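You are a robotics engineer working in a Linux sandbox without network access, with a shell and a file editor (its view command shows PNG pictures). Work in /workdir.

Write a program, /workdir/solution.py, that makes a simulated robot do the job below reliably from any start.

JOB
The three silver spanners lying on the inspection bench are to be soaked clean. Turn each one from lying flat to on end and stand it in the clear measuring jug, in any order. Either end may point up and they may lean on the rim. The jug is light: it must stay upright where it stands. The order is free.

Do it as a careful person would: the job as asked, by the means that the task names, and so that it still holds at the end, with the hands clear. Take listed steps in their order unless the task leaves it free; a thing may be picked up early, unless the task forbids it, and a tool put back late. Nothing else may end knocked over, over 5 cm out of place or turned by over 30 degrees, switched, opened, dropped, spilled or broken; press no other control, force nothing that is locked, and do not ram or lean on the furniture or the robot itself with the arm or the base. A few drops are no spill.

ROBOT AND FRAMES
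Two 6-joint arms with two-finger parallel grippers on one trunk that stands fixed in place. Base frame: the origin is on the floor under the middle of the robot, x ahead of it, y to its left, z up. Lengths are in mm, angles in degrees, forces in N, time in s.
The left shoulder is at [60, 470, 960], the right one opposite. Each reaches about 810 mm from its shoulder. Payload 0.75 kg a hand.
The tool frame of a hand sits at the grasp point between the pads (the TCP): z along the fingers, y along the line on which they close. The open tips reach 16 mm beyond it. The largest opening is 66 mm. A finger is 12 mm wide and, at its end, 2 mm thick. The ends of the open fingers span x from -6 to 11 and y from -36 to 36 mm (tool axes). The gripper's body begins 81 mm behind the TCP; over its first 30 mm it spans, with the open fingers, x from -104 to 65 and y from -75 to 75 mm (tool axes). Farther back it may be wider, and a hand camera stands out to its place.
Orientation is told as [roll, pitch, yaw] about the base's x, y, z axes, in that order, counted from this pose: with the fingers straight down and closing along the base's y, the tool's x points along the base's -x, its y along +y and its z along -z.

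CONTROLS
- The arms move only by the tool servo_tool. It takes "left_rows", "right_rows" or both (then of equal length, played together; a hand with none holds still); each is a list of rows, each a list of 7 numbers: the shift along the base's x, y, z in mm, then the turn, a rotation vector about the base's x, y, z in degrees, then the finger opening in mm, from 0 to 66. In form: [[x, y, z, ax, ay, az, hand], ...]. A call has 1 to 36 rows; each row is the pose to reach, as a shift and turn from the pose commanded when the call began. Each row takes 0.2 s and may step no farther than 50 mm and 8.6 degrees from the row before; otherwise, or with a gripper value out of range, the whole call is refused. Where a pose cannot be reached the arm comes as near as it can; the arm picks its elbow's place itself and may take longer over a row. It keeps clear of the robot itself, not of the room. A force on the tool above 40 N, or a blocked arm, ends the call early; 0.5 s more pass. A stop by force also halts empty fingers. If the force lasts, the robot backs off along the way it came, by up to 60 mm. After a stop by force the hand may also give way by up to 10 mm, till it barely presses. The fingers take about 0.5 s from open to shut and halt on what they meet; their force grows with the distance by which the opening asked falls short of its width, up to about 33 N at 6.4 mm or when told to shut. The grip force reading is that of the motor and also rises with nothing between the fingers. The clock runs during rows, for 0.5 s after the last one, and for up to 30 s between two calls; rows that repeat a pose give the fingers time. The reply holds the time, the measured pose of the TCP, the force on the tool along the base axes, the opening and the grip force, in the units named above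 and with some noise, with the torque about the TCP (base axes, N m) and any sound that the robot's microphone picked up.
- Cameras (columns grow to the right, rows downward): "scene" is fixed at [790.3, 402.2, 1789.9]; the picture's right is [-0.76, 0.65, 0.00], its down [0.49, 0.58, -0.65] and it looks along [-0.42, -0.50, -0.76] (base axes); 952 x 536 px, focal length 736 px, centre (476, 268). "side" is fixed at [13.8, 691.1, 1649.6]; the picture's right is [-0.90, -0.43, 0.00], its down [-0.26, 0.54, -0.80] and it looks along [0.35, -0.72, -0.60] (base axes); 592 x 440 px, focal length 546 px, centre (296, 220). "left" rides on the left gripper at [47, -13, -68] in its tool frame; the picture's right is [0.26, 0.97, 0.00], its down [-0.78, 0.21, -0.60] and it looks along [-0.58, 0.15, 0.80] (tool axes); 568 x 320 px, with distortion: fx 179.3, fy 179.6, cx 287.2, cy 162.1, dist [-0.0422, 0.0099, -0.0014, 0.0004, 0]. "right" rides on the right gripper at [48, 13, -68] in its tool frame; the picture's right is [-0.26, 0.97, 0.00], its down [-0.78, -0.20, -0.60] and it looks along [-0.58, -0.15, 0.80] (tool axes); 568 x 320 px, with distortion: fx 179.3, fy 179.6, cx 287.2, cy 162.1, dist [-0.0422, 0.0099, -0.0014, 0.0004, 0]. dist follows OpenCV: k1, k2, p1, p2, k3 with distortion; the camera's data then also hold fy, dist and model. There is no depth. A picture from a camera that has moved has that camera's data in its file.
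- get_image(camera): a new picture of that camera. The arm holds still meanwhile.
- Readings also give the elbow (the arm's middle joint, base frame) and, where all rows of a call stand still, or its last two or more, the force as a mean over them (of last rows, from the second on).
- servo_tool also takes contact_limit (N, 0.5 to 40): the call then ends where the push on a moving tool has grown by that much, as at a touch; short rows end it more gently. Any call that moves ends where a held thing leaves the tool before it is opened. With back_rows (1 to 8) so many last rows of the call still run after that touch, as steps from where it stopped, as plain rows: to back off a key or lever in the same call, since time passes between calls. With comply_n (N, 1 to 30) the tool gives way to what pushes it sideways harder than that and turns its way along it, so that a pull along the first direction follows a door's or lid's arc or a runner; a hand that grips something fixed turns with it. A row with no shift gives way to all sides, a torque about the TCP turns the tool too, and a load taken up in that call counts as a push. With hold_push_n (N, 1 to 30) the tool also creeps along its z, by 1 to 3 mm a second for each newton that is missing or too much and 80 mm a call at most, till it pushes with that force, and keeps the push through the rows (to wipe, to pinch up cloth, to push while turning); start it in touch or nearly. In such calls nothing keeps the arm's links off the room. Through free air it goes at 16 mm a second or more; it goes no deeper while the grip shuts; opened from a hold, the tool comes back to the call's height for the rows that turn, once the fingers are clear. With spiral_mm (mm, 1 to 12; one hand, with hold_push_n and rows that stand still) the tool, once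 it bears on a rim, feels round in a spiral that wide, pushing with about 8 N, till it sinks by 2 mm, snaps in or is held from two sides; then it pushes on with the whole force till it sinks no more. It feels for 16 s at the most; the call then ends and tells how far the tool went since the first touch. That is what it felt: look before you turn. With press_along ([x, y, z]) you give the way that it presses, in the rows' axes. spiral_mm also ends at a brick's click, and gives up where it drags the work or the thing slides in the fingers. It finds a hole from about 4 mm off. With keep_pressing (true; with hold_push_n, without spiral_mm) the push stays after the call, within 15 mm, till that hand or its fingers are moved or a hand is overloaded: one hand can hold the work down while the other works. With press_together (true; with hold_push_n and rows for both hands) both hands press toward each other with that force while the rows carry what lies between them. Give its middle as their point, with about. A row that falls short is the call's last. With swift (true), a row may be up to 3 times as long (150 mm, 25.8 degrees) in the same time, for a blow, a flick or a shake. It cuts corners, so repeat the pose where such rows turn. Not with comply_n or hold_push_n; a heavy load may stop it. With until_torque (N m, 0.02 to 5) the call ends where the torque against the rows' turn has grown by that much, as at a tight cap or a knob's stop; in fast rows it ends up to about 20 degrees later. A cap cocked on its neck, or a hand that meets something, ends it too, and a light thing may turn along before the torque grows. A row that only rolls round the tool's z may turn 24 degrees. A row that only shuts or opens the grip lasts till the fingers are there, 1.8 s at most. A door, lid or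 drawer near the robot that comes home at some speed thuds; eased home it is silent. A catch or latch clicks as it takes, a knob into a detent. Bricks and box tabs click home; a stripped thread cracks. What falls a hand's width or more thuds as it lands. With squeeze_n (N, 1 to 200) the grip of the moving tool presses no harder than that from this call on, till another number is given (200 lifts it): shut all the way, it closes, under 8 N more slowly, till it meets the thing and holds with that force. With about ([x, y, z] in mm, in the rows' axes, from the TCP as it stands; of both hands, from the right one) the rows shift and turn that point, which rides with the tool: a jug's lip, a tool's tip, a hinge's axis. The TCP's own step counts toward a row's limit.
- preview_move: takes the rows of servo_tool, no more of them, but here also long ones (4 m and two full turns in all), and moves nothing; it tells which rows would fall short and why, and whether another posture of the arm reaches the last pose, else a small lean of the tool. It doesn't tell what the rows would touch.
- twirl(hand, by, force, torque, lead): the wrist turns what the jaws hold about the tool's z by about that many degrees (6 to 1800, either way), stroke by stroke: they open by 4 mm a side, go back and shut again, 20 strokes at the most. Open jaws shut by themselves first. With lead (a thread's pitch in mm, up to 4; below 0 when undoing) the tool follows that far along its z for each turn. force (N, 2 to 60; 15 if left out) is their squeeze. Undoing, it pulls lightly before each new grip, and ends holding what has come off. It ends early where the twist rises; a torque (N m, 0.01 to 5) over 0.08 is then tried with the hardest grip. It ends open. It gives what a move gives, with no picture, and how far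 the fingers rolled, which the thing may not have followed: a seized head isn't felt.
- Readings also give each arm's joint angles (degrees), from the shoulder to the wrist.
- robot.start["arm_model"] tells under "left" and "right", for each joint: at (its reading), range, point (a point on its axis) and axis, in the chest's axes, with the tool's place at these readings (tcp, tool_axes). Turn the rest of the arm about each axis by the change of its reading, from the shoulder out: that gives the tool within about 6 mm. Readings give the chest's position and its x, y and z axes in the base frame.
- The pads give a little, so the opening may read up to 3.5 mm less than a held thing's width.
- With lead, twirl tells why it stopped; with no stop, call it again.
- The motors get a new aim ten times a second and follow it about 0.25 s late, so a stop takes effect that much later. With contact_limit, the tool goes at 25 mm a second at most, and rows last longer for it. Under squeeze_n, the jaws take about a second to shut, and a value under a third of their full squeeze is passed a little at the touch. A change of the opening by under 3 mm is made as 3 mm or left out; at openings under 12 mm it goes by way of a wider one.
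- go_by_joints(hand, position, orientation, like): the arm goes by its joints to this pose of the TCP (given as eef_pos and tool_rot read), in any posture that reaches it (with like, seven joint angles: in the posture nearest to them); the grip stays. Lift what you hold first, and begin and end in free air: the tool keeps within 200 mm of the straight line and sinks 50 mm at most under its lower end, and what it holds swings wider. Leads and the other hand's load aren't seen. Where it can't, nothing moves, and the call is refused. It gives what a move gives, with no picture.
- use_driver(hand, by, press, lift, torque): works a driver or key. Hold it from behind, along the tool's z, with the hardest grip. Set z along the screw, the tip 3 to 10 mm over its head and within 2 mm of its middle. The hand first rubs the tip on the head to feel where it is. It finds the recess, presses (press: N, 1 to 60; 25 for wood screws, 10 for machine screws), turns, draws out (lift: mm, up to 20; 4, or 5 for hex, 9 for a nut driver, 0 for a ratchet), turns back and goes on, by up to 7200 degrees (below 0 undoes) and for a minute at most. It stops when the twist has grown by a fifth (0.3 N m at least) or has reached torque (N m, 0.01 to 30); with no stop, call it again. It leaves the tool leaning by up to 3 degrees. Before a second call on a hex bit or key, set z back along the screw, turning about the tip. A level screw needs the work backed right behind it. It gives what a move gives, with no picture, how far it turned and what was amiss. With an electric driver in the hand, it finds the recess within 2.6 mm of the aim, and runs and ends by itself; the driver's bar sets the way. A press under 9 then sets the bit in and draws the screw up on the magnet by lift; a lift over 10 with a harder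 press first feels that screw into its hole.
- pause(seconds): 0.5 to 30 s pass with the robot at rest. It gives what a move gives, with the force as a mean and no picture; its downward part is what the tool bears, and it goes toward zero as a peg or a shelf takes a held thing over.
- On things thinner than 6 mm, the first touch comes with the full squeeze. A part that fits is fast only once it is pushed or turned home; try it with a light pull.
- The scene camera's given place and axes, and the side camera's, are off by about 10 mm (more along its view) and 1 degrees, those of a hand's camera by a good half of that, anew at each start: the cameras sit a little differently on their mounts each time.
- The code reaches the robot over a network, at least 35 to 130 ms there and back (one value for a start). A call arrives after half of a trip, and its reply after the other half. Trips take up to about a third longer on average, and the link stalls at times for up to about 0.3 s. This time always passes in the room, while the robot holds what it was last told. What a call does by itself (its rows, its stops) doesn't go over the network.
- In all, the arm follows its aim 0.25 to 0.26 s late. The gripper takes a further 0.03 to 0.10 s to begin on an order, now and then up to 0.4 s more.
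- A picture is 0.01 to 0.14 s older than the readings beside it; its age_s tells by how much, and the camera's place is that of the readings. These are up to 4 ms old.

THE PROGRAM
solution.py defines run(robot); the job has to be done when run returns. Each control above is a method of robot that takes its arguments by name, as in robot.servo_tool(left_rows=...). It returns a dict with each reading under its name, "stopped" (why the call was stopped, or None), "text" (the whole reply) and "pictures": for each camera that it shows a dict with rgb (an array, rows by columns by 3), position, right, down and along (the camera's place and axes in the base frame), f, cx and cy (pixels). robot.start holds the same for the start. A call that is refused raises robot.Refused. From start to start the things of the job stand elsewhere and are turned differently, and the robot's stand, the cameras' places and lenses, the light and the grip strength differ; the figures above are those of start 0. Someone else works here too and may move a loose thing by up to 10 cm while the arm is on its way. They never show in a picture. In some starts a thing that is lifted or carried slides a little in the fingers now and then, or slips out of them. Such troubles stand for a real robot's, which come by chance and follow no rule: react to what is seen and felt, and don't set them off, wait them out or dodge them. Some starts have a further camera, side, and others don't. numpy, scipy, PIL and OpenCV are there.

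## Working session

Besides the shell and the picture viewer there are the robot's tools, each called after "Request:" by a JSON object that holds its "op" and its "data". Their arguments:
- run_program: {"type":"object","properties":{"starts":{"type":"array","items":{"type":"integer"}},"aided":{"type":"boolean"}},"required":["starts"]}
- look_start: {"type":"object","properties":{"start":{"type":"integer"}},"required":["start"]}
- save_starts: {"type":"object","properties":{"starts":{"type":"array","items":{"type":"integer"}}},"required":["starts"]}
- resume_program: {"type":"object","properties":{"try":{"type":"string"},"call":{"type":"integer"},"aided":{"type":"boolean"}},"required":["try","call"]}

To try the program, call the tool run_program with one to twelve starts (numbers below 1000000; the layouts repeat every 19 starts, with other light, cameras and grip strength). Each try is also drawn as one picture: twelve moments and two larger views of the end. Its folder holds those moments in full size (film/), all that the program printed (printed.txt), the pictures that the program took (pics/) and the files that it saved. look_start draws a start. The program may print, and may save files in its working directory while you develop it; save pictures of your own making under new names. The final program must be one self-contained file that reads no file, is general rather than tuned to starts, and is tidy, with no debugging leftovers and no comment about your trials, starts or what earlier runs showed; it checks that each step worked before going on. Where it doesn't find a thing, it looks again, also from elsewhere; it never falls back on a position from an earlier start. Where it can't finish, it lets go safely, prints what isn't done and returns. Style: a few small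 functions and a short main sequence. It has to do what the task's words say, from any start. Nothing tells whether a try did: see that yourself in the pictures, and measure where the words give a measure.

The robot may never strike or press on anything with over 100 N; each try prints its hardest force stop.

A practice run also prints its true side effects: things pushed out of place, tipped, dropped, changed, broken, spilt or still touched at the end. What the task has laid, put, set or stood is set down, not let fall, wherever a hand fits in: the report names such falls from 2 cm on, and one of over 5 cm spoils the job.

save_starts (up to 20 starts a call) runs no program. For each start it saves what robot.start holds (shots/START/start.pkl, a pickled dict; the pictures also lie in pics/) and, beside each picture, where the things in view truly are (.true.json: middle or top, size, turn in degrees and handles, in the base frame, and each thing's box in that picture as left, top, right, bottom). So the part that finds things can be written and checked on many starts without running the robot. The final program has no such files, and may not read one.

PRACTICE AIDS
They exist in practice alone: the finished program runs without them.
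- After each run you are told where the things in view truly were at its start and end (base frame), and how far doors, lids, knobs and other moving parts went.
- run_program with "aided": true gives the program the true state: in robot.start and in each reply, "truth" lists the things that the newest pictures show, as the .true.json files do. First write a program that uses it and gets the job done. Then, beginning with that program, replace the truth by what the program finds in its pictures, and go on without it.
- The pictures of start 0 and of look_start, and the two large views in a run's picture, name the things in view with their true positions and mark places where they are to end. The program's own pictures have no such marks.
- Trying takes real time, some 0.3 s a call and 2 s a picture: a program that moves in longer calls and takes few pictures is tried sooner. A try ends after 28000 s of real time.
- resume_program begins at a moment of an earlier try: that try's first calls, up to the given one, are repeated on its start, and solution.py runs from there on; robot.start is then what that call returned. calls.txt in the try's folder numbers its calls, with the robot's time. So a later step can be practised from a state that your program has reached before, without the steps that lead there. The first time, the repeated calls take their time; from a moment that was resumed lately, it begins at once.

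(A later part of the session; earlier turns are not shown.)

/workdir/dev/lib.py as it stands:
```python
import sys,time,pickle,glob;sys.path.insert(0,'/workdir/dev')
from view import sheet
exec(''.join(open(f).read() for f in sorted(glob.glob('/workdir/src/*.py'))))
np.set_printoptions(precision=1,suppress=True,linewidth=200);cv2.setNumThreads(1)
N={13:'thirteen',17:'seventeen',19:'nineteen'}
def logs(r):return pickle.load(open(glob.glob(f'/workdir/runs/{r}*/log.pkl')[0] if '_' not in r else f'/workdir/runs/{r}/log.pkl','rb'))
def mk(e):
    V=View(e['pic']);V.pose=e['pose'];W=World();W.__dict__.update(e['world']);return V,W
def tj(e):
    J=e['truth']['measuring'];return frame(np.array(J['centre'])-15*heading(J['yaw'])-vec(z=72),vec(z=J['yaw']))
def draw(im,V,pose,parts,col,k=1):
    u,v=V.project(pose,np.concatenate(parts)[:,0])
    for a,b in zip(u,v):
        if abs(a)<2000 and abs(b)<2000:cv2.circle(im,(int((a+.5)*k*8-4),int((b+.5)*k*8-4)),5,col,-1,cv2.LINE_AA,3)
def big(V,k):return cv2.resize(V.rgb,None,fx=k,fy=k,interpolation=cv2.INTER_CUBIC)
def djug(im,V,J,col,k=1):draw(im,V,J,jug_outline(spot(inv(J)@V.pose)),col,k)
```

```bash
cd /workdir; cat src/c_plan.py
```

```text
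# ---------------------------------------------------------------- planning

def euler(order, *angles):
    return Rotation.from_euler(order, np.stack(angles, -1), degrees=True)


def elbow_bend(reach):
    return np.degrees(np.arccos(np.minimum(reach / (2 * LINK), 1)))


def posture(hand, tool):
    """The wrist's distance, bearing and angle from the vertical, seen from the shoulder, and its three joint angles."""
    wrist = spot(tool) - WRIST_TO_TCP * tool[..., :3, 2] - SHOULDERS[hand]
    reach, pan, slope = norm(wrist, axis=-1), bearing(wrist), np.degrees(np.arccos(unit(wrist)[..., 2]))
    turn = euler("ZY", pan, slope + elbow_bend(reach)).inv() * Rotation.from_matrix(tool[..., :3, :3])
    return np.concatenate([vec(reach, pan, slope), turn.as_euler("ZYZ", degrees=True)], -1)


def tool_at(hand, postures):
    reach, pan, slope, *joints = postures.T
    turn = euler("ZY", pan, slope + elbow_bend(reach)) * euler("ZYZ", *joints)
    wrist = SHOULDERS[hand] + euler("ZY", pan, slope).apply(vec(z=reach))
    return frame(wrist, turn.as_rotvec(degrees=True)) @ frame(vec(z=WRIST_TO_TCP))


def lifted(hand, tool, height):
    """The tool raised as by the shoulder alone, which keeps it in reach."""
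    out = (spot(tool) - SHOULDERS[hand]) * (1, 1, 0)
    return raised(about(spot(tool), np.degrees(np.cross(out, vec(z=height)) / np.sum(out ** 2, -1, keepdims=True))) @ tool, height)


def strain(hand, tools):
    """A cost that grows near full stretch, joint limits and a straight wrist."""
    reach, _, slope, roll, bend, twist = posture(hand, tools).T
    return (excess(reach, 540, 15) + excess(reach, 577, 2.5) + excess(230, reach, 15)
            + excess(10, slope, 0.5) + excess(slope - elbow_bend(reach), 72, 3)
            + excess(abs(roll), 145, 8) + excess(abs(twist), 150, 8) + excess(20, bend, 4) + excess(bend, 112, 4))


def hand_points(opening):
    fingers = [((low, -opening / 2 - thick, back), (high, opening / 2 + thick, front)) for low, high, thick, back, front in
               ((-4, 9, 3, 0, 16), (-12, 17, 11, -25, -8), (-22, 25, 28, -81, -40))]
    return fill(fingers + HAND_BODY, 16)


class World:
    """What is known of the bench. Standing spanners are kept by their shift from the jug."""

    def __init__(self):
        self.jug, self.press = frame(), None
        self.lying, self.standing, self.places, self.snags, self.bumps = {}, {}, [], [], []
        self.jug_lost, self.dropped, self.tries = True, set(), Counter()
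        self.surveys = self.regrips = self.knocks = 0

    def missing(self):
        """The parts of the job that are not known to be done."""
        sizes = [size for size in LENGTHS if size in self.lying or size in self.dropped or size not in self.standing]
        return [f"standing the {size} mm spanner in the jug" for size in sizes] + ["finding the jug upright"] * self.jug_lost

    def room(self, points, but=None):
        """The distance from each point to the nearest thing other than the given spanner."""
        things = [(pose, spanner_boxes(size)) for size, pose in self.lying.items() if size != but]
        things += [(self.jug @ pose, spanner_boxes(size)) for size, pose in self.standing.items()]
        things += [] if self.press is None else [(self.press, PRESS_ROOM)]
        x, y, z = np.moveaxis(points - spot(self.jug), -1, 0)
        inner, outer = (np.interp(z, (0, 125, JUG_HEIGHT), (JUG_FOOT, JUG_RIM - 1, top)) for top in (JUG_RIM, JUG_SPOUT))
        room = np.hypot(np.hypot(x, y) - np.clip(np.hypot(x, y), inner, outer), np.maximum(z - JUG_HEIGHT, 0)) - 1
        for pose, boxes in things:
            local = np.float32(np.moveaxis(place(inv(pose), points), -1, 0)).copy()
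            for box in boxes:
                room = np.minimum(room, np.sqrt(sum((axis - np.clip(axis, a, b)) ** 2 for axis, a, b in zip(local, *box))))
        return room

    def gap(self, size, poses):
        """How near the spanner comes to anything else at each pose."""
        return self.room(place(poses, fill(spanner_boxes(size), 12)), size).min(-1)

    def cost(self, hand, tools, but=None):
        return strain(hand, tools) + self.crowding(hand, tools, OPEN, but)

    def crowding(self, hand, tools, opening, but=None):
        """A cost that grows as hand and forearm come near things, or near where they were stopped."""
        points = hand_points(opening)
        wanted = np.minimum(4 + 0.2 * (FINGERTIP[2] - points[:, 2]), 22)
        reach, pan, slope = posture(hand, tools).T[:3]
        elbow = SHOULDERS[hand] + euler("ZY", pan, slope - elbow_bend(reach)).apply(vec(z=LINK))
        forearm = np.linspace(elbow, spot(tools @ frame(vec(z=-WRIST_TO_TCP))), 12, axis=1)
        room, arm_room = self.room(place(tools, points), but), self.room(forearm).min(1)
        return (excess(wanted, room, wanted / 5).max(1) + excess(3, room, 1).sum(1) + excess(60, arm_room, 10)
                + excess(25, arm_room, 2) + sum(excess(60, norm(spot(tools) - bump, axis=1), 15) for bump in self.bumps))


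def grip_pose(end, offset, lean, skew=0, side=0):
    """The tool in the frame of a lying spanner; it leans toward the end that will point up (0: fork, 180: ring)."""
    return (frame(turn=vec(z=end)) @ frame(vec(offset, 0, -6), vec(z=skew)) @ frame(turn=vec(side))
            @ frame(turn=vec(y=lean)) @ frame(turn=vec(180)) @ frame(-vec(*FINGERTIP)))


def squared(grip):
    """The grip with the shank flat against the pads and midway between them."""
    turn = np.degrees(np.cross(grip[:3, 1], vec(y=np.sign(grip[1, 1]))))
    return frame(vec(y=-grip[1, 3])) @ about(spot(grip), turn) @ grip


def face_up(spanner):
    return frame(spot(spanner), vec(z=bearing(spanner[:3, 0])))


def way_in(size, grip, entry, foot, leaning, lean, facing):
    """The spanner's poses, as shifts from the jug: from upright over the rim down to the floor, and last at rest on the rim."""
    slant = heading(leaning) * np.tan(np.radians(lean))[..., None]
    end, facing = np.sign(grip[0, 0]), facing + 180 * (grip[2, 2] < 0)
    stations = (entry, 175, 0), (entry, 120, 0.2), (foot - 3 * heading(facing), 70, 0.6), (foot, 30, 0.85), (foot, JUG_FLOOR, 1)
    way = [on_end(size, end, low + vec(z=height), vec(z=1) + share * slant, facing) for low, height, share in stations]
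    return way + [at_rest(size, end, foot, leaning, facing)]


def footing(world, size, poses):
    """A cost that grows as the lower head comes near the jug's wall, down on another spanner or where it was held up before."""
    end, edge = np.sign(poses[0, 2, 0]), heading([-90, -45, -20, 0, 20, 45, 90])
    radius = spanner_boxes(size)[0 if end > 0 else 2][1][1]
    head = place(poses, (radius * edge + vec(LENGTHS[size] / 2 - radius)) * -end)
    cost = excess(norm((head - spot(world.jug))[..., :2], axis=2), JUG_FOOT - 9, 1.5).max(1)
    room = world.room(head[:, :, None] + vec(z=np.arange(0, 85, 14)), size).min(2)
    cost += excess(9, room, 5).max(1) + excess(4, room, 1) @ (edge[:, 0] ** 2 + 0.15)
    return cost + sum(excess(20, norm(foot_of(size, poses) - spot(world.jug) - snag, axis=1), 6) for snag in world.snags)


def plan_stand(world, hand, size, grip, now=None):
    """The best way to stand a spanner that is held with this grip, as (cost, way in).

    It leans well away from the hand, so that it cannot topple back, and stops short of the rim, which would rock the jug.
    """
    usual, spread = np.array([(-8, 0, bearing(spot(world.jug) - SHOULDERS[hand]), LEAN, 0, 10), (12, 18, 30, 3, 12, 6)])
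    more_to_come = len(world.standing.keys() | {size}) < len(LENGTHS)

    def way(x):
        ahead, aside, leaning, lean, twist, back = (usual + x).T
        foot = ahead[..., None] * heading(leaning) + aside[..., None] * heading(leaning + 90)
        return way_in(size, grip, foot / 4 - back[..., None] * heading(leaning + twist), foot, leaning, lean, leaning + twist)

    def score(x, _):
        entry, _, half, _, final, _ = (world.jug @ poses for poses in way(x))
        ahead, aside, _, lean, *_ = (usual + x).T
        cost = 0.5 * np.sum((x / spread) ** 2, 1) + excess(LEAN, lean, 1) + excess(LANE, abs(aside), 5) * more_to_come
        cost += excess(np.hypot(ahead + np.tan(np.radians(lean)) * JUG_HEIGHT, aside), JUG_RIM - 10, 1.5)
        cost += np.max([strain(hand, poses @ grip) for poses in (entry, half, final)], 0) + footing(world, size, final)
        if now is not None:
            cost += excess(abs(posture(hand, final @ grip)[:, 5] - posture(hand, now)[5]), 90, 40)
        good = np.argsort(cost)[:120]
        cost[good] += world.crowding(hand, final[good] @ grip, size + 14, size) + excess(8, world.gap(size, final[good]), 3) - 1e6
        return -cost - 1e6

    x, value = search(score, spread, (3, 2, 1, 1), 120) if now is None else search(score, spread, (3, 3, 2, 2, 1, 1, 1), 300)
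    return -value, way(x)


def plan_drags(world, hand, size):
    """Yields (cost, grip, goal) for shifting a spanner to where another has lain. Fingers set askew turn it as they shut."""
    spanner = face_up(world.lying[size])
    kinds = grid([0, 180], [0, 18, 38], [0, 20, 32, 44], [0, -12, 12, -24, 24], [0, -6, 6])
    grips = grip_pose(*kinds.T)
    turns = about(spot(grips @ frame(FINGERTIP)), vec(z=kinds[:, 3]))
    costs = (world.cost(hand, spanner @ grips, size) + np.sum((kinds[:, 1:] / (30, 50, 15, 5)) ** 2, 1)
             + excess(min(world.gap(size, spanner), 18), world.gap(size, spanner @ turns), 1.5))
    grip, turn = grips[costs.argmin()], turns[costs.argmin()]
    for former, share in product(world.places, (0, 0.3)):
        goal = frame(share * spot(spanner - former)) @ former @ frame(turn=vec(z=180 * (former[:3, 0] @ spanner[:3, 0] < 0)))
        tools = raised(blend(spanner @ grip, goal @ grip, np.linspace(0, 1, 6)), [0, 24, 24, 24, 24, 0])
        tight, gaps = world.cost(hand, tools, size), world.gap(size, tools @ inv(grip) @ turn)
        cost = max(costs.min(), tight[1:-1].max()) + tight[-1] + excess(12, gaps[-1], 1) + excess(min(gaps[0], 10), gaps[1:-1].min(), 1)
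        yield cost + 2 + norm(spot(goal - spanner)) / 60, grip, goal @ turn


def plan_pick(world, hands):
    """The next move, as (hand, size, grip, goal). With a goal, the spanner is first to be laid there, where it is easier to take.

    The shortest goes first if it can, as the fingers reach deepest into the jug for it.
    """
    options = []
    sizes = sorted(world.lying, key=lambda size: (world.tries[size] // 4, size))
    for (place_in_line, hand), (rank, size) in product(enumerate(hands), enumerate(sizes)):
        spanner, near = face_up(world.lying[size]), 52 - 1.8 * size
        end, offset, lean = np.r_[grid([0], [near], range(-4, 38, 8)), grid([180], [near + 3, 38, 46], range(-4, 38, 8))].T
        grips = grip_pose(end, offset, lean)
        liking = 3 * place_in_line + 20 * rank + ((lean - 8) / 20) ** 4 + (offset - near) * (1 + 4 * world.regrips) / 15
        options += [(cost, hand, size, grip, grip, None) for cost, grip in zip(liking + world.cost(hand, spanner @ grips, size), grips)]
        for drag_cost, drag, goal in plan_drags(world, hand, size):
            costs = liking + drag_cost + world.cost(hand, goal @ grips, size)
            options += [(cost, hand, size, grip, drag, goal) for cost, grip in zip(costs, grips)]
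    best, choice, stand_costs = np.inf, None, {}
    for cost, hand, size, grip, first_grip, goal in sorted(options, key=lambda option: option[0]):
        key = hand, size, grip.tobytes()
        if key not in stand_costs and cost + 1 < best and len(stand_costs) < 24:
            stand_costs[key] = plan_stand(world, hand, size, grip)[0]
            if cost + stand_costs[key] < best:
                best, choice = cost + stand_costs[key], (hand, size, first_grip, goal)
    return choice


def unseen(arm, tools, pose, outline, off=15):
    """For each tool pose, the share of an outline that the hand camera would miss, if the thing lay a little off."""
    points = (np.concatenate(outline)[::3, :1] + grid([-off, off], [-off, off], [0])).reshape(-1, 3)
    view = arm.view if arm.held else arm.empty_view
    return 1 - view.shows(view.pose @ inv(tools @ arm.mount) @ pose, points).mean(1)


def over_spanner(world, size, grip, skews, heights):
    """Tool poses over a lying spanner, and how unlike the grip each is turned."""
    offset, lean, skew, side, height = grid([30, 60, 90], range(-20, 41, 10), skews, range(-30, 31, 15), heights).T
    grips = grip_pose(180 * (grip[0, 0] < 0), offset, lean, skew, side)
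    grips = grips @ frame(vec(z=height / grips[:, 2, 2]))
    return face_up(world.lying[size]) @ grips, np.sum((grips - grip)[:, :3, :3] ** 2, (1, 2))


def plan_high_looks(world, arm, size, grip):
    """Tool poses from which the spanner is seen with plenty of bench around it, and the jug too."""
    tools, unlike = over_spanner(world, size, grip, [0, -20, 20, -50, 50, -80, 80], [160, 190, 230, 270])
    cost = sum(25 * unseen(arm, tools, world.lying[size], spanner_outline(size), off) for off in (15, 50))
    cost += 10 * unseen(arm, tools, world.jug, jug_outline(vec(999))) + unlike + 9 * np.sum(tools[:, :2, 2] ** 2, 1)
    return cheapest(world, arm.hand, tools, cost + tools[:, 2, 3] / 60)


def plan_near_looks(world, arm, size, grip):
    """Tool poses much like the grip, so that the arm errs the same way, from which the whole spanner is seen."""
    tools, unlike = over_spanner(world, size, grip, [0, -20, 20], [45, 65, 90])
    cost = 40 * unseen(arm, tools, world.lying[size], spanner_outline(size)) + 8 * unlike + 9 * np.sum(tools[:, :2, 2] ** 2, 1)
    return cheapest(world, arm.hand, tools, cost + norm(spot(tools - face_up(world.lying[size]) @ grip), axis=1) / 30)


def cheapest(world, hand, tools, cost):
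    """Yields the cheapest of the tool poses, then up to two more in free air that lie well away from those before."""
    cost = cost + strain(hand, tools)
    for count in range(3):
        good = np.argsort(cost)[:250]
        crowding = world.crowding(hand, tools[good], WIDEST)
        best = np.argmin(cost[good] + crowding)
        if count == 0 or crowding[best] < 20:
            yield tools[good[best]]
        cost += excess(150, norm(spot(tools) - spot(tools[good[best]]), axis=1), 20)


def exposure(world, arm, tools):
    """A cost that grows as a load is carried high, or away from the middle of the things on the bench and so toward its edges."""
    if not arm.held:
        return np.zeros(len(tools))
    middle = np.mean([spot(pose) for pose in (world.jug, world.press, *world.places) if pose is not None], 0)
    away = spot(tools @ inv(arm.grip)) - middle
    return excess(norm(away[:, :2], axis=1), 30, 40) + excess(away[:, 2], 220, 80)


def plan_jug_looks(world, arm, tool):
    """Places over the bench for the tool, turned much as it is, from which the jug is seen past fingers and load."""
    back, aside, height, dip, swing = grid(range(0, 241, 30), range(-180, 181, 30), range(210, 361, 30), [0, 10, 20], [0, -15, 15]).T
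    ahead = bearing(tool[:3, 2])
    places = place(frame(spot(world.jug), vec(z=ahead)), vec(-back, aside, height))
    tools = frame(places, vec(z=swing)) @ frame(turn=dip[:, None] * heading(ahead + 90)) @ frame(-spot(tool)) @ tool
    hidden = unseen(arm, tools, world.jug, jug_outline(vec(999)))
    cost = 20 * hidden + 50 * hidden ** 2 + norm(vec(back, aside, height - 180), axis=1) / 40 + (dip + abs(swing)) / 15
    cost += excess(70, world.room(place(tools, arm.load())).min(1), 8) + exposure(world, arm, tools)
    return cheapest(world, arm.hand, tools, cost)


def arched_route(arm, goal, arch, count):
    """Tool poses that lead to the goal joint by joint, bulging out, left and up. A load goes by the straight way instead."""
    first, last = posture(arm.hand, np.array([arm.tool, goal]))
    time = np.linspace(0, np.pi, count)[:, None]
    share, bulge = (1 - np.cos(time)) / 2, np.sin(time) * arch
    postures = first + share * (last - first)
    postures[:, :3] += bulge / (1, 8, -8)
    line = spot(arm.tool) + share * (spot(goal) - spot(arm.tool)) + place(frame(turn=vec(z=last[1])), bulge)
    for _ in range(12 if arm.held else 0):
        tools = tool_at(arm.hand, postures)
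        postures[:, :3] = posture(arm.hand, frame((line - spot(tools)) / 2) @ tools)[:, :3]
    return tool_at(arm.hand, postures)


def plan_route(world, arm, goal):
    """The route that best keeps arm and load clear of things, and a load low over the bench, or None."""

    def cost(arch):
        tools = arched_route(arm, goal, arch, 20)
        points = place(tools, np.r_[arm.load(), fill(HAND_BODY, 1000)])
        room = np.minimum(world.room(points), points[..., 2] - BENCH).min(1)
        wanted = np.min([room[end] + norm(points - points[end], axis=2).max(1) / 3 for end in (0, -1)], 0)
        costs = world.cost(arm.hand, tools) + excess(np.minimum(wanted, 70), room, 10) + excess(np.minimum(wanted, 40), room, 3)
        exposed = exposure(world, arm, tools)
        return costs.mean() + costs.max() / 4 + exposed.mean() + exposed.max() + np.sum((arch / 250) ** 2)

    arches = np.r_[grid([0, -60, -130], [0, -80, 80], [0, 40, 70, 110, 180]), grid([0, -60], [-200, 200], [0, 70])]
    tools = arched_route(arm, goal, min(arches, key=cost), 201)
    crowding = world.crowding(arm.hand, tools[::8], OPEN)
    return tools if crowding.max() < 150 + 2 * crowding[0] else None
```

```bash
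cd /workdir; cat src/d_act.py; cat dev/hook.py
```

```text
# ---------------------------------------------------------------- moving

class Setback(Exception):
    """A step that did not work and is to be tried again."""


class Arm:
    """An arm with its hand camera. Moves count from the measured pose, which takes up the give of the soft joints."""

    def __init__(self, robot, hand, world):
        self.robot, self.hand, self.world = robot, hand, world
        self.held = self.grip = self.first_grip = self.origin = self.target = None
        self.view = self.empty_view = self.mount = None
        self.jaws, self.mounts, self.way_out, self.sag = OPEN, [], [], frame()
        self.read(robot.start)

    def read(self, reply):
        turn = euler("xyz", *reply[self.hand + "_tool_rot"]).as_rotvec(degrees=True)
        self.tool = frame(reply[self.hand + "_eef_pos"]) @ self.sag @ frame(turn=turn) @ frame(turn=vec(y=180))
        self.opening, self.push = reply[self.hand + "_opening"], reply[self.hand + "_ft_force"][2]

    def servo(self, rows, **options):
        rows = np.asarray(rows, float)
        aims = spot(self.tool) + rows[:, :3]
        try:
            reply = self.robot.servo_tool(**{self.hand + "_rows": rows.tolist()}, **options)
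        except self.robot.Refused as refusal:
            raise Setback(refusal) from None
        self.read(reply)
        if self.held and self.opening < 1.2:
            self.note_loss()
            raise Setback("the spanner slipped out")
        if reply["stopped"] and rows[:, :3].any():
            self.world.bumps.append(aims[:norm(aims - spot(self.tool), axis=1).argmin() + 3][-1])
            self.world.knocks += 1
        if reply["stopped"]:
            raise Setback(reply["stopped"])

    def note_loss(self):
        """A spanner that slipped out is sought where it came from, unless it was well down in the jug."""
        if self.target is not None:
            self.world.standing.update([self.target])
        lowest = min(place(self.tool, self.load()), key=lambda point: point[2]) - spot(self.world.jug)
        if self.target is None or norm(lowest[:2]) > JUG_FOOT or lowest[2] > JUG_HEIGHT / 3:
            self.world.dropped.add(self.held)
            self.world.lying[self.held] = self.origin
        self.held = None

    def play(self, poses):
        start = self.tool
        for i in range(0, len(poses), 36):
            self.servo([[*(spot(pose) - spot(start)), *turn_between(start, pose), self.jaws] for pose in poses[i:i + 36]])
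            start = poses[i:i + 36][-1]

    def follow(self, route, step):
        effort = np.cumsum([max(norm(spot(b) - spot(a)) / step, norm(turn_between(a, b)) / 6) for a, b in zip(route, route[1:])])
        self.play(route[1:][np.searchsorted(effort, np.linspace(0, effort[-1], int(effort[-1]) + 2)[1:])])

    def glide(self, goal, step):
        self.follow(blend(self.tool, goal, np.linspace(0, 1, 200)), step)

    def is_at(self, goal, within):
        return norm(spot(goal) - spot(self.tool)) < within and norm(turn_between(self.tool, goal)) < min(0.7 * within, 10)

    def move(self, goal, step=12, within=5):
        """Goes straight to the goal and makes up for what friction leaves."""
        for _ in range(3):
            if not self.is_at(goal, within):
                self.glide(goal, step)

    def reach(self, goal, step=12, within=5):
        self.move(goal, step, within)
        if not self.is_at(goal, within + 15):
            raise Setback("the arm did not get there")

    def load(self):
        """Points of what the hand holds, in the tool's frame."""
        return place(inv(self.grip), fill(spanner_boxes(self.held), 25)) if self.held else np.array([FINGERTIP])

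    def travel(self, goal):
        route = plan_route(self.world, self, goal)
        if route is None:
            self.world.bumps.append(spot(goal))
            raise Setback("there is no clear way")
        self.follow(route, 20 if self.held else 30)
        self.reach(goal, within=8)

    def withdraw(self):
        """Lets go of what is not to be held and leaves jug or bench by the way noted; only then do empty fingers open wide."""
        if not self.held and self.jaws == 0 and self.opening > 1.2:
            self.set_jaws(min(self.opening + 14, WIDEST))
        while self.way_out and self.world.knocks <= KNOCKS:
            self.move(self.way_out[0], 8, 14)
            del self.way_out[0]
        if not self.held:
            self.set_jaws(OPEN)

    def set_jaws(self, opening):
        if opening != self.jaws:
            self.jaws = opening
            self.play([self.tool] * 2)

    def meets(self, goal, step, slack):
        """Sinks on toward the goal and tells whether something holds the hand up; if so, it takes the push off."""
        self.glide(raised(goal, min(self.tool[2, 3] - goal[2, 3], 0)), step)
        short = self.tool[2, 3] - goal[2, 3]
        if short > slack:
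            self.glide(raised(self.tool, short + 1), 20)
        return short > slack

    def seat(self, goal):
        """Sinks to the goal or a little beyond till borne from below; tells whether it is."""
        return any(self.meets(raised(goal, -depth), 4, 4.5) for depth in (6, 12, 18, 24, 30))

    def pinch(self):
        """Feels for the bench and shuts the jaws with their tips kept lightly on it."""
        self.jaws = 0
        self.servo([[0, 0, 0, 0, 0, 0, jaws] for jaws in [OPEN] * 7 + [0] * 5], hold_push_n=3, press_along=[0, 0, -1])

    def look(self):
        """The hand camera's view past fingers and load, placed by where it has seen the open fingertips."""
        self.view = view = take_view(self.robot, self.hand)
        if not self.held:
            self.empty_view = view
            if len(self.mounts) < 5:
                self.mounts.append(find_mount(view, self.tool, self.opening))
        self.mount = best_of(self.mounts + [(0.15, inv(self.tool) @ view.pose)])[1]
        view.pose, view.pivot = self.tool @ self.mount, spot(self.tool @ frame(vec(z=10)))
        if self.held:
            self.note_slide()
            view.hide_spanner(self.held, self.tool @ inv(self.grip))
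        for side in (1, -1):
            view.hide(self.tool, (FINGER_SHADOW + vec(y=self.opening / 2)) * (1, side, 1))
        return view

    def look_from(self, lookout):
        """Goes to a place in free air and looks; empty fingers open wide meanwhile."""
        self.travel(lookout)
        jaws = self.jaws
        self.set_jaws(jaws if self.held else WIDEST)
        self.jaws = jaws
        return self.look()

    def note_slide(self):
        """Measures how the spanner lies in the fingers, between which it can slide and swing."""
        self.view.hide(self.tool, (FINGER_SHADOW + vec(y=self.opening / 2 + 1.2)) * (1, np.sign(self.mount[1, 3]), 1))
        spanner = inv(self.grip) @ frame(vec(z=spot(self.grip @ frame(FINGERTIP))[2] - 2 * np.sign(self.grip[2, 2])))
        guesses = [*(self.tool @ about(vec(2, 0, 10), vec(y=[0, -8, 8, 18, 28])) @ spanner), self.tool @ spanner @ frame(turn=vec(180))]
        fits = [fit_held(self.view, self.held, guess) for guess in guesses]
        score, pose = best_of((score - 0.1 * norm(np.cross(pose[:3, 0], guesses[0][:3, 0])), pose) for score, pose in fits)
        if score > 0.14:
            seen = squared(inv(pose) @ self.tool)
            swung = norm(turn_between(self.grip, seen)) > 12
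            self.grip = seen if swung else blend(self.grip, seen, np.interp(score, (0.14, 0.32), (0.4, 1)))
        return score, pose


def take_view(robot, camera):
    return View(robot.get_image(camera=camera)["pictures"][camera])


# ---------------------------------------------------------------- keeping track

def tell_apart(world, found):
    """The sizes that best suit the lengths of the spanners found, and the places where each was last."""
    scores, lengths, poses = zip(*found)
    doubts = np.interp(scores, (0.6, 0.95), (0.1, 0.025))

    def misfit(sizes):
        scales = np.divide(lengths, [LENGTHS[size] for size in sizes])
        common = np.average(scales, weights=doubts ** -2)
        moves = [min(norm(spot(pose) - spot(world.lying[size])), 60) if size in world.lying else 200 if size in world.standing else 40
                 for size, pose in zip(sizes, poses)]
        return np.sum(((scales - common) / doubts) ** 2 + np.divide(moves, 30) ** 2) + (common - 1) ** 2 / (0.0025 + doubts.min() ** 2)

    return min(permutations(LENGTHS, len(found)), key=misfit)


def note_spanners(world, view):
    """Notes the lying spanners in view and gives their sizes. A faint match doesn't turn a known one end for end."""
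    found = [item for item in find_spanners(view) if not (world.standing and behind_jug(view, world.jug, item[2]))]
    found = [item for i, item in enumerate(found[:3]) if i < 3 - len(world.standing) or item[0] > 0.8]
    seen = {}
    for size, (score, length, pose) in zip(found and tell_apart(world, found), found):
        old = world.lying.get(size, pose)
        if abs(length / LENGTHS[size] - 1) < 0.15:
            seen[size] = old if score < 0.8 and overlap(old, pose) and old[:3, 0] @ pose[:3, 0] < 0 else pose
    kept = {size: old for size, old in world.lying.items() if not any(overlap(old, pose) for pose in seen.values())}
    world.lying = kept | seen
    return seen


def behind_jug(view, jug, pose):
    sight = np.linspace(spot(pose), spot(view.pose), 200) - spot(jug)
    return np.any((norm(sight[:, :2], axis=1) < JUG_FOOT) & (sight[:, 2] < JUG_HEIGHT + 20))


def note_jug(world, arm, least=0.18):
    """Finds the jug anew in the hand's view and tells whether it stands upright. Its axis shows how far the hand sags."""
    score, pose = fit_jug(arm.view, world.jug, 14, 2.5)
    if score < 0.25 and (moved := find_jug(arm.view, world.jug[:2, 3] + [[-130], [130]]))[0] > max(least, score) + 0.03:
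        score, pose = moved
    score_upright, pose = fit_jug(arm.view, flat(pose, 0), 8, np.interp(score, (0.16, 0.26), (1, 2.5)))
    if max(score, score_upright) < least or abs(spot(inv(pose) @ arm.tool)[2] - arm.tool[2, 3] + BENCH) > 20:
        return False
    sag = np.degrees(np.cross(pose[:3, 2], vec(z=1)))
    upright = about(spot(arm.tool), sag)
    world.jug = frame((*spot(upright @ pose)[:2], BENCH))
    arm.sag, arm.tool = frame(turn=sag) @ arm.sag, upright @ arm.tool
    arm.view.pose = frame(spot(world.jug - upright @ pose)) @ upright @ arm.view.pose
    return True


def check_jug(arm, world, tool):
    """Looks at the jug from one place after another till it is seen standing."""
    for lookout, least in zip(plan_jug_looks(world, arm, tool), (0.18, 0.16, 0.14)):
        arm.look_from(lookout)
        if note_jug(world, arm, least):
            return
    world.jug_lost = True
    raise Setback("the jug is not in sight")


def check_standing(arm, world):
    """Looks whether the jug still stands, and how the spanners in it have come to rest, the uppermost first."""
    arm.target = None
    check_jug(arm, world, arm.tool)
    for size in reversed(world.standing):
        score, seen = fit_standing(arm.view, size, world.standing[size], world.jug)
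        if score > 0.17:
            world.standing[size] = seen
            arm.view.hide_spanner(size, world.jug @ seen)


def park(arm, inward=-15):
    """Folds the arm up over its shoulder, away from the things on the bench, and only then swings it round."""
    postures = grid([350, 400], range(-75, 76, 5), [10], [0], [108], [0])
    for pan in (posture(arm.hand, arm.tool)[1], -inward * np.sign(SHOULDERS[arm.hand][1])):
        astray = abs(postures[:, 1] - pan) / 15 - postures[:, 0] / 100
        arm.travel(next(cheapest(arm.world, arm.hand, tool_at(arm.hand, postures), astray)))


def survey(arms, world):
    """Looks the bench over with every camera; each time but the first from other places."""
    robot = arms[0].robot
    world.surveys += 1
    if world.surveys > 1:
        swings = dict(zip(SHOULDERS, LOOKOUTS[(world.surveys - 2) % len(LOOKOUTS)]))
        for arm in sorted(arms, key=lambda arm: swings[arm.hand]):
            park(arm, swings[arm.hand])
    fixed = [take_view(robot, camera) for camera in ("scene", "side") if camera in robot.start["pictures"]]
    near = [arm.look() for arm in arms]
    if world.press is None:
        world.press = find_press(fixed + near)
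    for views, least in ((fixed, 0.18), (near, 0.24)):
        score, jug = best_of(map(find_jug, views if world.jug_lost else []))
        if score > least:
            world.jug, world.jug_lost = frame((*spot(jug)[:2], BENCH)), False
    for i, view in enumerate(fixed + near):
        if i == 0 or len(world.lying) + len(world.standing) < len(LENGTHS):
            note_spanners(world, view)


# ---------------------------------------------------------------- the job

def choose(arms, world):
    """Looks at the next spanner from above, with the arm that suits it put first."""
    hand, size, grip, _ = plan_pick(world, [arm.hand for arm in arms])
    arms.sort(key=lambda arm: arm.hand != hand)
    arm, other = arms
    world.tries[size] += 1
    if min(norm((spot(other.tool) - spot(pose))[:2]) for pose in (world.lying[size], world.jug)) < 400:
        park(other)
    for lookout in plan_high_looks(world, arm, size, grip):
        arm.look_from(lookout)
        note_jug(world, arm)
        seen = note_spanners(world, arm.view)
        for pose in (face_up(world.lying[size]) for size in seen):
            if len(world.places) < 4 and not any(overlap(pose, known) for known in world.places):
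                world.places.append(pose)
        if size in seen:
            return
    world.lying.pop(size, None)
    survey(arms, world)
    raise Setback("the spanner is not where it was")


def straddle(arm, world, size, grip):
    """Sets the open fingertips on the bench astride the shank and sees how far they are off the plan, along and across it."""
    spanner = face_up(world.lying[size])
    tool = spanner @ grip
    arm.reach(raised(tool, 34))
    arm.way_out = [lifted(arm.hand, tool, 70)]
    arm.reach(raised(tool, 18), 6, 3)
    arm.glide(raised(tool, -2), 4)
    if arm.tool[2, 3] > tool[2, 3] + 5 and arm.push < 18:
        arm.glide(tool, 4)
    score, seen = fit_astride(arm.look(), size, world.lying[size])
    if score < 0.19 - 0.03 * world.tries[size]:
        raise Setback("the spanner is not between the fingers as planned")
    world.lying[size] = frame((spot(seen) - spot(spanner)) * (0.7, 0.7, 0)) @ world.lying[size]
    return spot((inv(face_up(world.lying[size])) @ arm.tool - grip) @ frame(FINGERTIP))[:2]


def look_closely(arm, world, size, grip):
    """Checks the spanner's place from near and tells whether its ends lie as was thought."""
    spanner = world.lying[size]
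    for lookout in plan_near_looks(world, arm, size, grip):
        score, seen = fit_from_near(arm.look_from(lookout), size, spanner)
        if score > max(0.55 - 0.1 * world.tries[size], 0.2) and norm(spot(seen - spanner)) < 34:
            world.lying[size] = flat(seen, 6)
            return seen[:3, 0] @ spanner[:3, 0] > 0
        if world.tries[size] < 2:
            break
    raise Setback("the spanner has moved")


def close_in(arm, world):
    """Brings the hand near the spanner that it is to take; gives (size, grip, where to lay it first or None)."""
    for _ in range(2):
        _, size, grip, goal = plan_pick(world, [arm.hand])
        if look_closely(arm, world, size, grip):
            return size, grip, goal
    raise Setback("the spanner's ends cannot be told apart")


def grasp(arm, world, size, grip):
    """Takes the spanner by the edges of its shank."""
    along, across = straddle(arm, world, size, grip)
    if abs(across) > 9 or not -7 < along * np.sign(grip[0, 0]) < 11:
        along, across = straddle(arm, world, size, grip)
    arm.pinch()
    if not 1.2 < arm.opening < 1.2 * size + 1:
        world.bumps.append(spot(arm.tool))
        raise Setback("the fingers missed the shank")
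    tool = face_up(world.lying[size]) @ frame(vec(along)) @ grip
    arm.grip = arm.first_grip = squared(inv(world.lying.pop(size)) @ tool)
    arm.held, arm.origin, arm.target = size, flat(tool @ inv(arm.grip), 6), None
    world.standing.pop(size, None)
    world.dropped.discard(size)
    world.tries[size], world.snags, world.surveys = 0, [], 1


def lay_down(arm, world, goal):
    """Carries the spanner low to a place on the bench and lets go. One that is held on its edge is rolled over first."""
    goal = face_up(goal) @ inv(face_up(arm.origin)) @ arm.origin
    tool = goal @ arm.first_grip
    if arm.tool[2, 3] < BENCH + 40:
        arm.move(raised(arm.tool, 18), 8)
    else:
        arm.travel(lifted(arm.hand, tool, 70 + max(BENCH - place(tool, arm.load())[:, 2].min(), 0)))
    arm.way_out, arm.target = [lifted(arm.hand, tool, 70)], None
    arm.reach(raised(tool, 24), 8)
    arm.seat(tool)
    if arm.opening < 8:
        rolled = raised(about(spot(goal), np.outer([30, -30], goal[:3, 0])) @ arm.tool, 10)
        arm.move(rolled[world.cost(arm.hand, rolled).argmin()])
    world.lying[arm.held], arm.held = goal, None
    arm.withdraw()


def line_up(arm, world):
    """Turns the held spanner on end beside the jug, looks at both, and brings it over the mouth; gives the way in."""
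    if arm.tool[2, 3] < BENCH + 120:
        arm.move(lifted(arm.hand, arm.tool, 60), within=30)
    arm.look()
    before = spot(world.jug)
    check_jug(arm, world, plan_stand(world, arm.hand, arm.held, arm.grip, arm.tool)[1][-2] @ arm.grip)
    if norm(spot(world.jug) - before) > 45:
        raise Setback("the jug has moved")
    cost, way = plan_stand(world, arm.hand, arm.held, arm.grip, arm.tool)
    end_on = abs(arm.grip[0, 2]) > 0.77
    if cost + 150 * end_on > 50 * 2 ** world.regrips:
        world.regrips += 1
        lay_down(arm, world, arm.origin)
        raise Setback("the spanner sits badly in the fingers")
    arm.target = arm.held, way[-1]
    arm.travel(world.jug @ way[0] @ arm.grip)
    score, jug = fit_mouth(arm.look(), world.jug)
    if score > 0.05:
        shift, across = spot(jug - world.jug), arm.tool[:3, 1] * (1, 1, 0)
        world.jug = frame(0.4 * shift + 0.5 * (shift @ across) * across) @ world.jug
    return plan_stand(world, arm.hand, arm.held, arm.grip, arm.tool)[1]


def lower(arm, world, way):
    """Lowers the spanner into the jug and tells whether it is felt on the floor."""
    over, *descent, floor, _ = (world.jug @ pose @ arm.grip for pose in way)
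    arm.reach(over, 10)
    arm.way_out = [over]
    arm.glide(descent[0], 10)
    for tool in descent:
        if arm.meets(tool, 10, 28) or not arm.is_at(tool, 5) and arm.meets(tool, 10, 10):
            return False
    leeway = np.interp(len(world.snags) + (not world.standing), (0, 1, 2), (8.5, 15, 32))
    return arm.seat(floor) and arm.tool[2, 3] < floor[2, 3] + leeway


def stand(arm, world, way):
    """Stands the spanner on the jug's floor, lets it lean on the rim and draws the hand out."""
    if not lower(arm, world, way):
        world.snags.append(foot_of(arm.held, way[-2]))
        raise Setback("the spanner did not reach the jug's floor")
    world.standing[arm.held], arm.held = way[-1], None
    arm.way_out = [raised(arm.tool, up) @ frame(vec(z=-back)) for up, back in ((35, 12), (60, 100))]
    arm.withdraw()


def next_step(arms, world, last):
    arm = arms[0]
    arm.withdraw()
    if arm.held:
        world.tries[arm.held] += 1
        if last or world.jug_lost or world.tries[arm.held] > 4 or arm.opening < 8:
            lay_down(arm, world, arm.origin)
        else:
            stand(arm, world, line_up(arm, world))
    elif last:
        return True
    elif arm.target:
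        check_standing(arm, world)
    elif world.lying and not world.jug_lost and (world.press is not None or world.surveys > 3):
        choose(arms, world)
        size, grip, goal = close_in(arms[0], world)
        grasp(arms[0], world, size, grip)
        if goal is not None:
            lay_down(arms[0], world, goal)
    else:
        survey(arms, world)
        return not world.missing() or world.surveys > len(LOOKOUTS) and (world.jug_lost or not world.lying)


def run(robot):
    world = World()
    arms = sorted((Arm(robot, hand, world) for hand in SHOULDERS), key=lambda arm: abs(arm.tool[1, 3]))
    for steps_left in range(STEPS, 0, -1):
        try:
            if next_step(arms, world, last=steps_left <= 4 or world.knocks >= KNOCKS):
                break
        except Setback as setback:
            print("Trying again:", setback)
    for part in world.missing():
        print("Not done, or not seen to be:", part)

# ---- dev hooks
import pickle,builtins,time as _time,sys as _sys,traceback as _tb
np.set_printoptions(precision=1,suppress=True,linewidth=220)
_OUT=open('out.txt','w');_LOG=[];_T={};_S={'n':0,'t':0}
def print(*a): builtins.print(*a,file=_OUT,flush=True)
_N={13:'thirteen',17:'seventeen',19:'nineteen'}
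def _who():
    f=_sys._getframe(2);o=[]
    while f and f.f_code.co_name not in('run',):
        if f.f_code.co_name not in('play','follow','w','<dictcomp>','servo','move','glide','meets','<genexpr>'):o.append(f.f_code.co_name)
        f=f.f_back
    return '/'.join(o[::-1][-2:])
def _truth(r):
    t=r.get('truth')
    if not t:return ''
    t=t['things'] if isinstance(t,dict) else t;o=''
    for x in t:
        k=x['name'].replace('oil ','oil').split()[0];old=_T.get(k);_T[k]=x
        if 'tilt' in x and k!='steel' and old and (norm(np.subtract(old['centre'],x['centre']))>1.2 or abs(old['tilt']-x['tilt'])>1):o+=f" [{k[:5]} {np.int32(x['centre'])} y{x['yaw']:.0f} t{x['tilt']} z{x['foot_top_z'][0]-860:.0f}]"
    return o
class _Proxy:
    def __init__(s,r):s.r=r;s.start=r.start;s.Refused=r.Refused;_truth(r.start)
    def servo_tool(s,**k):
        r=s.r.servo_tool(**k);h='left' if 'left_rows' in k else 'right';_S['n']+=1;rows=k[h+'_rows']
        print(f"  #{_S['n']} {r['t']:.0f}s {_who()} {h[0]} n{len(rows)} d{np.int32(np.round(rows[-1]))} p{np.int32(np.round(r[h+'_eef_pos']))} F{np.int32(r[h+'_ft_force'])} o{r[h+'_opening']}",r['stopped'] or '',_truth(r))
        return r
    def get_image(s,camera):
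        r=s.r.get_image(camera=camera);_S['n']+=1;print(f"  #{_S['n']} pic {camera}",_truth(r));return r
def _wrap(name,after,owner=None):
    f=getattr(owner,name) if owner else globals()[name]
    def w(*a,**k):
        t=_time.process_time();r=f(*a,**k);m=after(r,*a,**k)
        if m:print(f'{name}: {m} ({_time.process_time()-t:.1f}s)')
        return r
    setattr(owner,name,w) if owner else globals().__setitem__(name,w)
def _look(v,arm,picture=None):
    import copy
    v.id=len(_LOG);_LOG.append(dict(pic=v.lens,pose=v.pose,tool=arm.tool,hand=arm.hand,open=arm.opening,held=arm.held,grip=arm.grip,truth=dict(_T),world=copy.deepcopy(arm.world.__dict__),who=_who(),n=_S['n']))
    if arm.held:print(f"note_grip: v{v.id} {_S['fs'][0]:.2f} {_g(inv(_S['fs'][1])@arm.tool)} true {spot(arm.grip@inv(arm.tool)@frame(_T[_N[arm.held]]['centre'])) if _T else ''}")
    return f"view {v.id} {arm.hand} q{posture(arm.hand,arm.tool).round()}"+(f" mount {arm.mounts[-1][0]:.2f} {spot(arm.mounts[-1][1])}" if v.id<6 and arm.mounts else '')
_wrap('look',_look,Arm)
def _tj():
    J=_T.get('measuring');return np.array(J['centre'])-15*heading(J['yaw'])-vec(z=72) if J else 0
_wrap('note_jug',lambda r,w,v,*a:_S.__setitem__('jz',v.tool[2,3]-860-spot(inv(_S['fj'][1])@_LOG[-1]['tool'])[2]) or f"{r} {spot(w.jug)-_tj()} score {_S['fj'][0]:.2f} z {_S['jz']:.0f} sag {np.degrees(v.sag[:2,2])}")
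_wrap('fit_jug',lambda r,*a:_S.__setitem__('fj',r))
_wrap('note_slide',lambda r,*a:_S.__setitem__('fs',r),Arm)
_wrap('fit_from_near',lambda r,v,n,P,*a,**k:f"{r[0]:.2f} shift {spot(inv(face_up(P))@r[1])} turn {turn_between(P,r[1])} err {spot(r[1])-(_T[_N[n]]['centre'] if _N[n] in _T else 0)}")
_wrap('fit_astride',lambda r,v,n,P:f'{r[0]:.2f} {spot(inv(P)@r[1])}')
_wrap('fit_standing',lambda r,v,n,P,J:f"{r[0]:.2f} {norm(spot(P)+_tj()-_T[_N[n]]['centre']):.0f}->{norm(spot(r[1])+_tj()-_T[_N[n]]['centre']):.0f}" if _T else f'{r[0]:.2f}')
_wrap('fit_mouth',lambda r,v,J:f'{r[0]:.3f} {spot(r[1]-J)}')
_wrap('check_standing',lambda r,a,w:' '.join(f"{n}:{norm(spot(P)+_tj()-_T[_N[n]]['centre']):.0f}" for n,P in w.standing.items()) if _T else '')
_wrap('straddle',lambda r,*a:f'{r}')
_wrap('find_spanners',lambda r,*a:_S.__setitem__('found',r))
_wrap('note_spanners',lambda r,w,v,*a:' '.join(f"{s:.2f}/{l:.0f}" for s,l,_ in _S['found'])+' -> '+' '.join(f"{n}:{spot(w.lying[n])-(_T[_N[n]]['centre'] if _N[n] in _T else 0)} y{bearing(w.lying[n][:3,0]):.0f}{'F' if w.lying[n][2,2]<0 else ''}" for n in r))
def _g(G):return f"tip{place(G,np.array([FINGERTIP]))[0]} lean{np.degrees(np.arcsin(G[2,0]*np.sign(G[2,2]))):.0f} az{bearing(G[:3,0]):.0f} side{np.degrees(G[2,1]):.0f}"
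_wrap('plan_pick',lambda r,*a:r and f"{r[0]} {r[1]} {_g(r[2])} {'' if r[3] is None else 'drag to '+str(spot(r[3]))}")
def _ps(r,W,h,n,G,*a):
    c,way=r;P=frame(spot(W.jug))@way[-2];fan=bearing(spot(W.jug)-SHOULDERS[h]);up=P[:3,0]*np.sign(P[2,0]);foot=frame(turn=vec(z=-fan))[:3,:3]@(spot(way[-2])-up*LENGTHS[n]/2)
    return a and f"{c:.1f} foot{foot[:2].round()} lean{np.degrees(np.arccos(up[2])):.0f} az{bearing(up)-fan:.0f} tool{bearing((P@G)[:3,2])-fan:.0f} q{posture(h,P@G).round()} entry{posture(h,frame(spot(W.jug))@way[0]@G).round()} centre {spot(way[-2])+_tj()}"
_wrap('plan_stand',_ps)
def _seat(r,arm,goal):
    if arm.held and _who().endswith('lower'):
        T=_T.get(_N[arm.held]);a=arm.look();f=fit_jug(a,arm.world.jug,8,2.5)
        return f"{r} high {arm.tool[2,3]-goal[2,3]:.0f} true {T['foot_top_z'][0]-860 if T else 0} jugz {_S.get('jz',0):.0f} inside score {f[0]:.2f} {spot(f[1])-spot(arm.world.jug)}"
_wrap('seat',_seat,Arm)
_run=run
def run(robot):
    try:_run(_Proxy(robot))
    except Exception:print(_tb.format_exc());builtins.print('CRASH')
    finally:pickle.dump(_LOG,open('log.pkl','wb'))
```

```bash
cd /workdir/dev; cat t_onedge.py; cat show.py; cat ed.py; cat ../br.sh; cat ../sq.sh; ls ../runs | tail -15
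```

```text
from lib import *
L=logs(sys.argv[1]);s=int(sys.argv[2])
def one(i):
    e=L[i];V,W=mk(e);o=f"{i} {e['who'][:6]}"
    for side in (1,-1):V.hide(e['tool'],(FINGER_SHADOW+vec(y=e['open']/2))*(1,side,1))
    for b in (1,0.6,0.4):o+=f' |{b}: '+' '.join(f"{sc:.2f}/{l:.0f}@{norm(spot(P)-e['truth'][N[s]]['centre']):.0f}" for sc,l,P in find_spanners(V,b) if not behind_jug(V,W.jug,P))
    return o
from multiprocessing import Pool
print('\n'.join(x for x in Pool(2).map(one,range(int(sys.argv[3]),len(L))) if '@' in x or 'choose' in x))
from lib import *
ids=[(logs(r),i) for r,I in zip(sys.argv[1].split("+"),sys.argv[2].split("+")) for i in eval(I+",")];k=float(sys.argv[3]) if len(sys.argv)>3 else 1;ims=[]
for L,i in ids:
    e=L[i];V,_=mk(e);im=big(V,k);n=L[min(i+1,len(L)-1)];W=mk(n)[1]
    if len(sys.argv)<5:
        if W.jug is not None:djug(im,V,W.jug,(255,0,0),k)
        for s,P in W.lying.items():draw(im,V,P,spanner_outline(s),(0,0,255),k)
        for s,P in W.standing.items():
            if s!=e['held']:draw(im,V,frame(spot(W.jug))@P,spanner_outline(s),(255,0,255),k)
        if e['held']:draw(im,V,e['tool']@inv(n['grip']),spanner_outline(e['held']),(255,255,0),k)
    ims.append((im,f"{i} {e['who']}"))
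sheet(ims,2 if k>1 else 3,'/tmp/s.png',int(568*k),int(320*k))
def sub(f,*pairs):
    import glob
    f=glob.glob(f'/workdir/src/{f}_*.py')[0] if len(f)==1 else f;s=open(f).read()
    for a,b in zip(pairs[::2],pairs[1::2]):
        assert s.count(a)==1,(s.count(a),a);s=s.replace(a,b)
    open(f,'w').write(s)
def func(f,name,new):
    import glob,re
    f=glob.glob(f'/workdir/src/{f}_*.py')[0];s=open(f).read()
    m=re.search(rf'^( *)def {name}\(',s,re.M);ind=m.group(1)
    e=re.search(r'\n+(?= {0,%d}\S)|\n*\Z'%len(ind),s[m.end():])
    open(f,'w').write(s[:m.start()]+new.strip('\n')+s[m.end()+e.start():] if new else s[:m.start()]+s[m.end()+e.end():])
#!/bin/sh
for f in /workdir/runs/$1*/out.txt; do echo "== $(basename $(dirname $f))"; grep -E -e '^(Trying|Trace|  File|[A-Za-z]*Error|Not|seat:|check_standing)' -e 'measu' -e 'stopped' $f | grep -v -e 'again: the spanner slipped' -e 'again: stopped' | sed -E 's/ \([0-9.]+s\)//; s/ +/ /g; s/\[ /[/g; s/ [0-9]+s / /; s/ [lr] n[0-9]+ d\[[^]]*\] p\[[^]]*\] F\[[^]]*\] o[0-9.]+//; s/; the commanded pose is now the measured one//; s/stopped in row.*held thing left the tool/SLIP/; s/stopped in row.*limit at/STOP/; s/\(the readings.*stop\)//; s/ jugz.*//; /SLIP/!s/ \[(thirt|seven|ninet)[^]]*\][^]]*\]//g; s/Trying again: the /!/; s/seat: True/seat/; s/check_standing:/fs/' | uniq | tr '\n' ';'; echo; done
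#!/bin/sh
sed -n "/#$2 /,/#$3 /p" /workdir/runs/$1/out.txt | sed -E 's/ \([0-9.]+s\)//; s/ +/ /g; s/\[ /[/g; s/; the commanded pose is now the measured one//' | cut -c1-${4:-200}
035_start335
035_start336
035_start337
036_start338
036_start339
036_start340
036_start341
036_start342
036_start343
036_start344
036_start345
036_start346
036_start347
036_start348
036_start351
```

```bash
cd /workdir/dev; export OMP_NUM_THREADS=1 OPENBLAS_NUM_THREADS=1; python3 show.py 036_start346 23,24,27,30 1.5 raw
```

```text
(no output)
```

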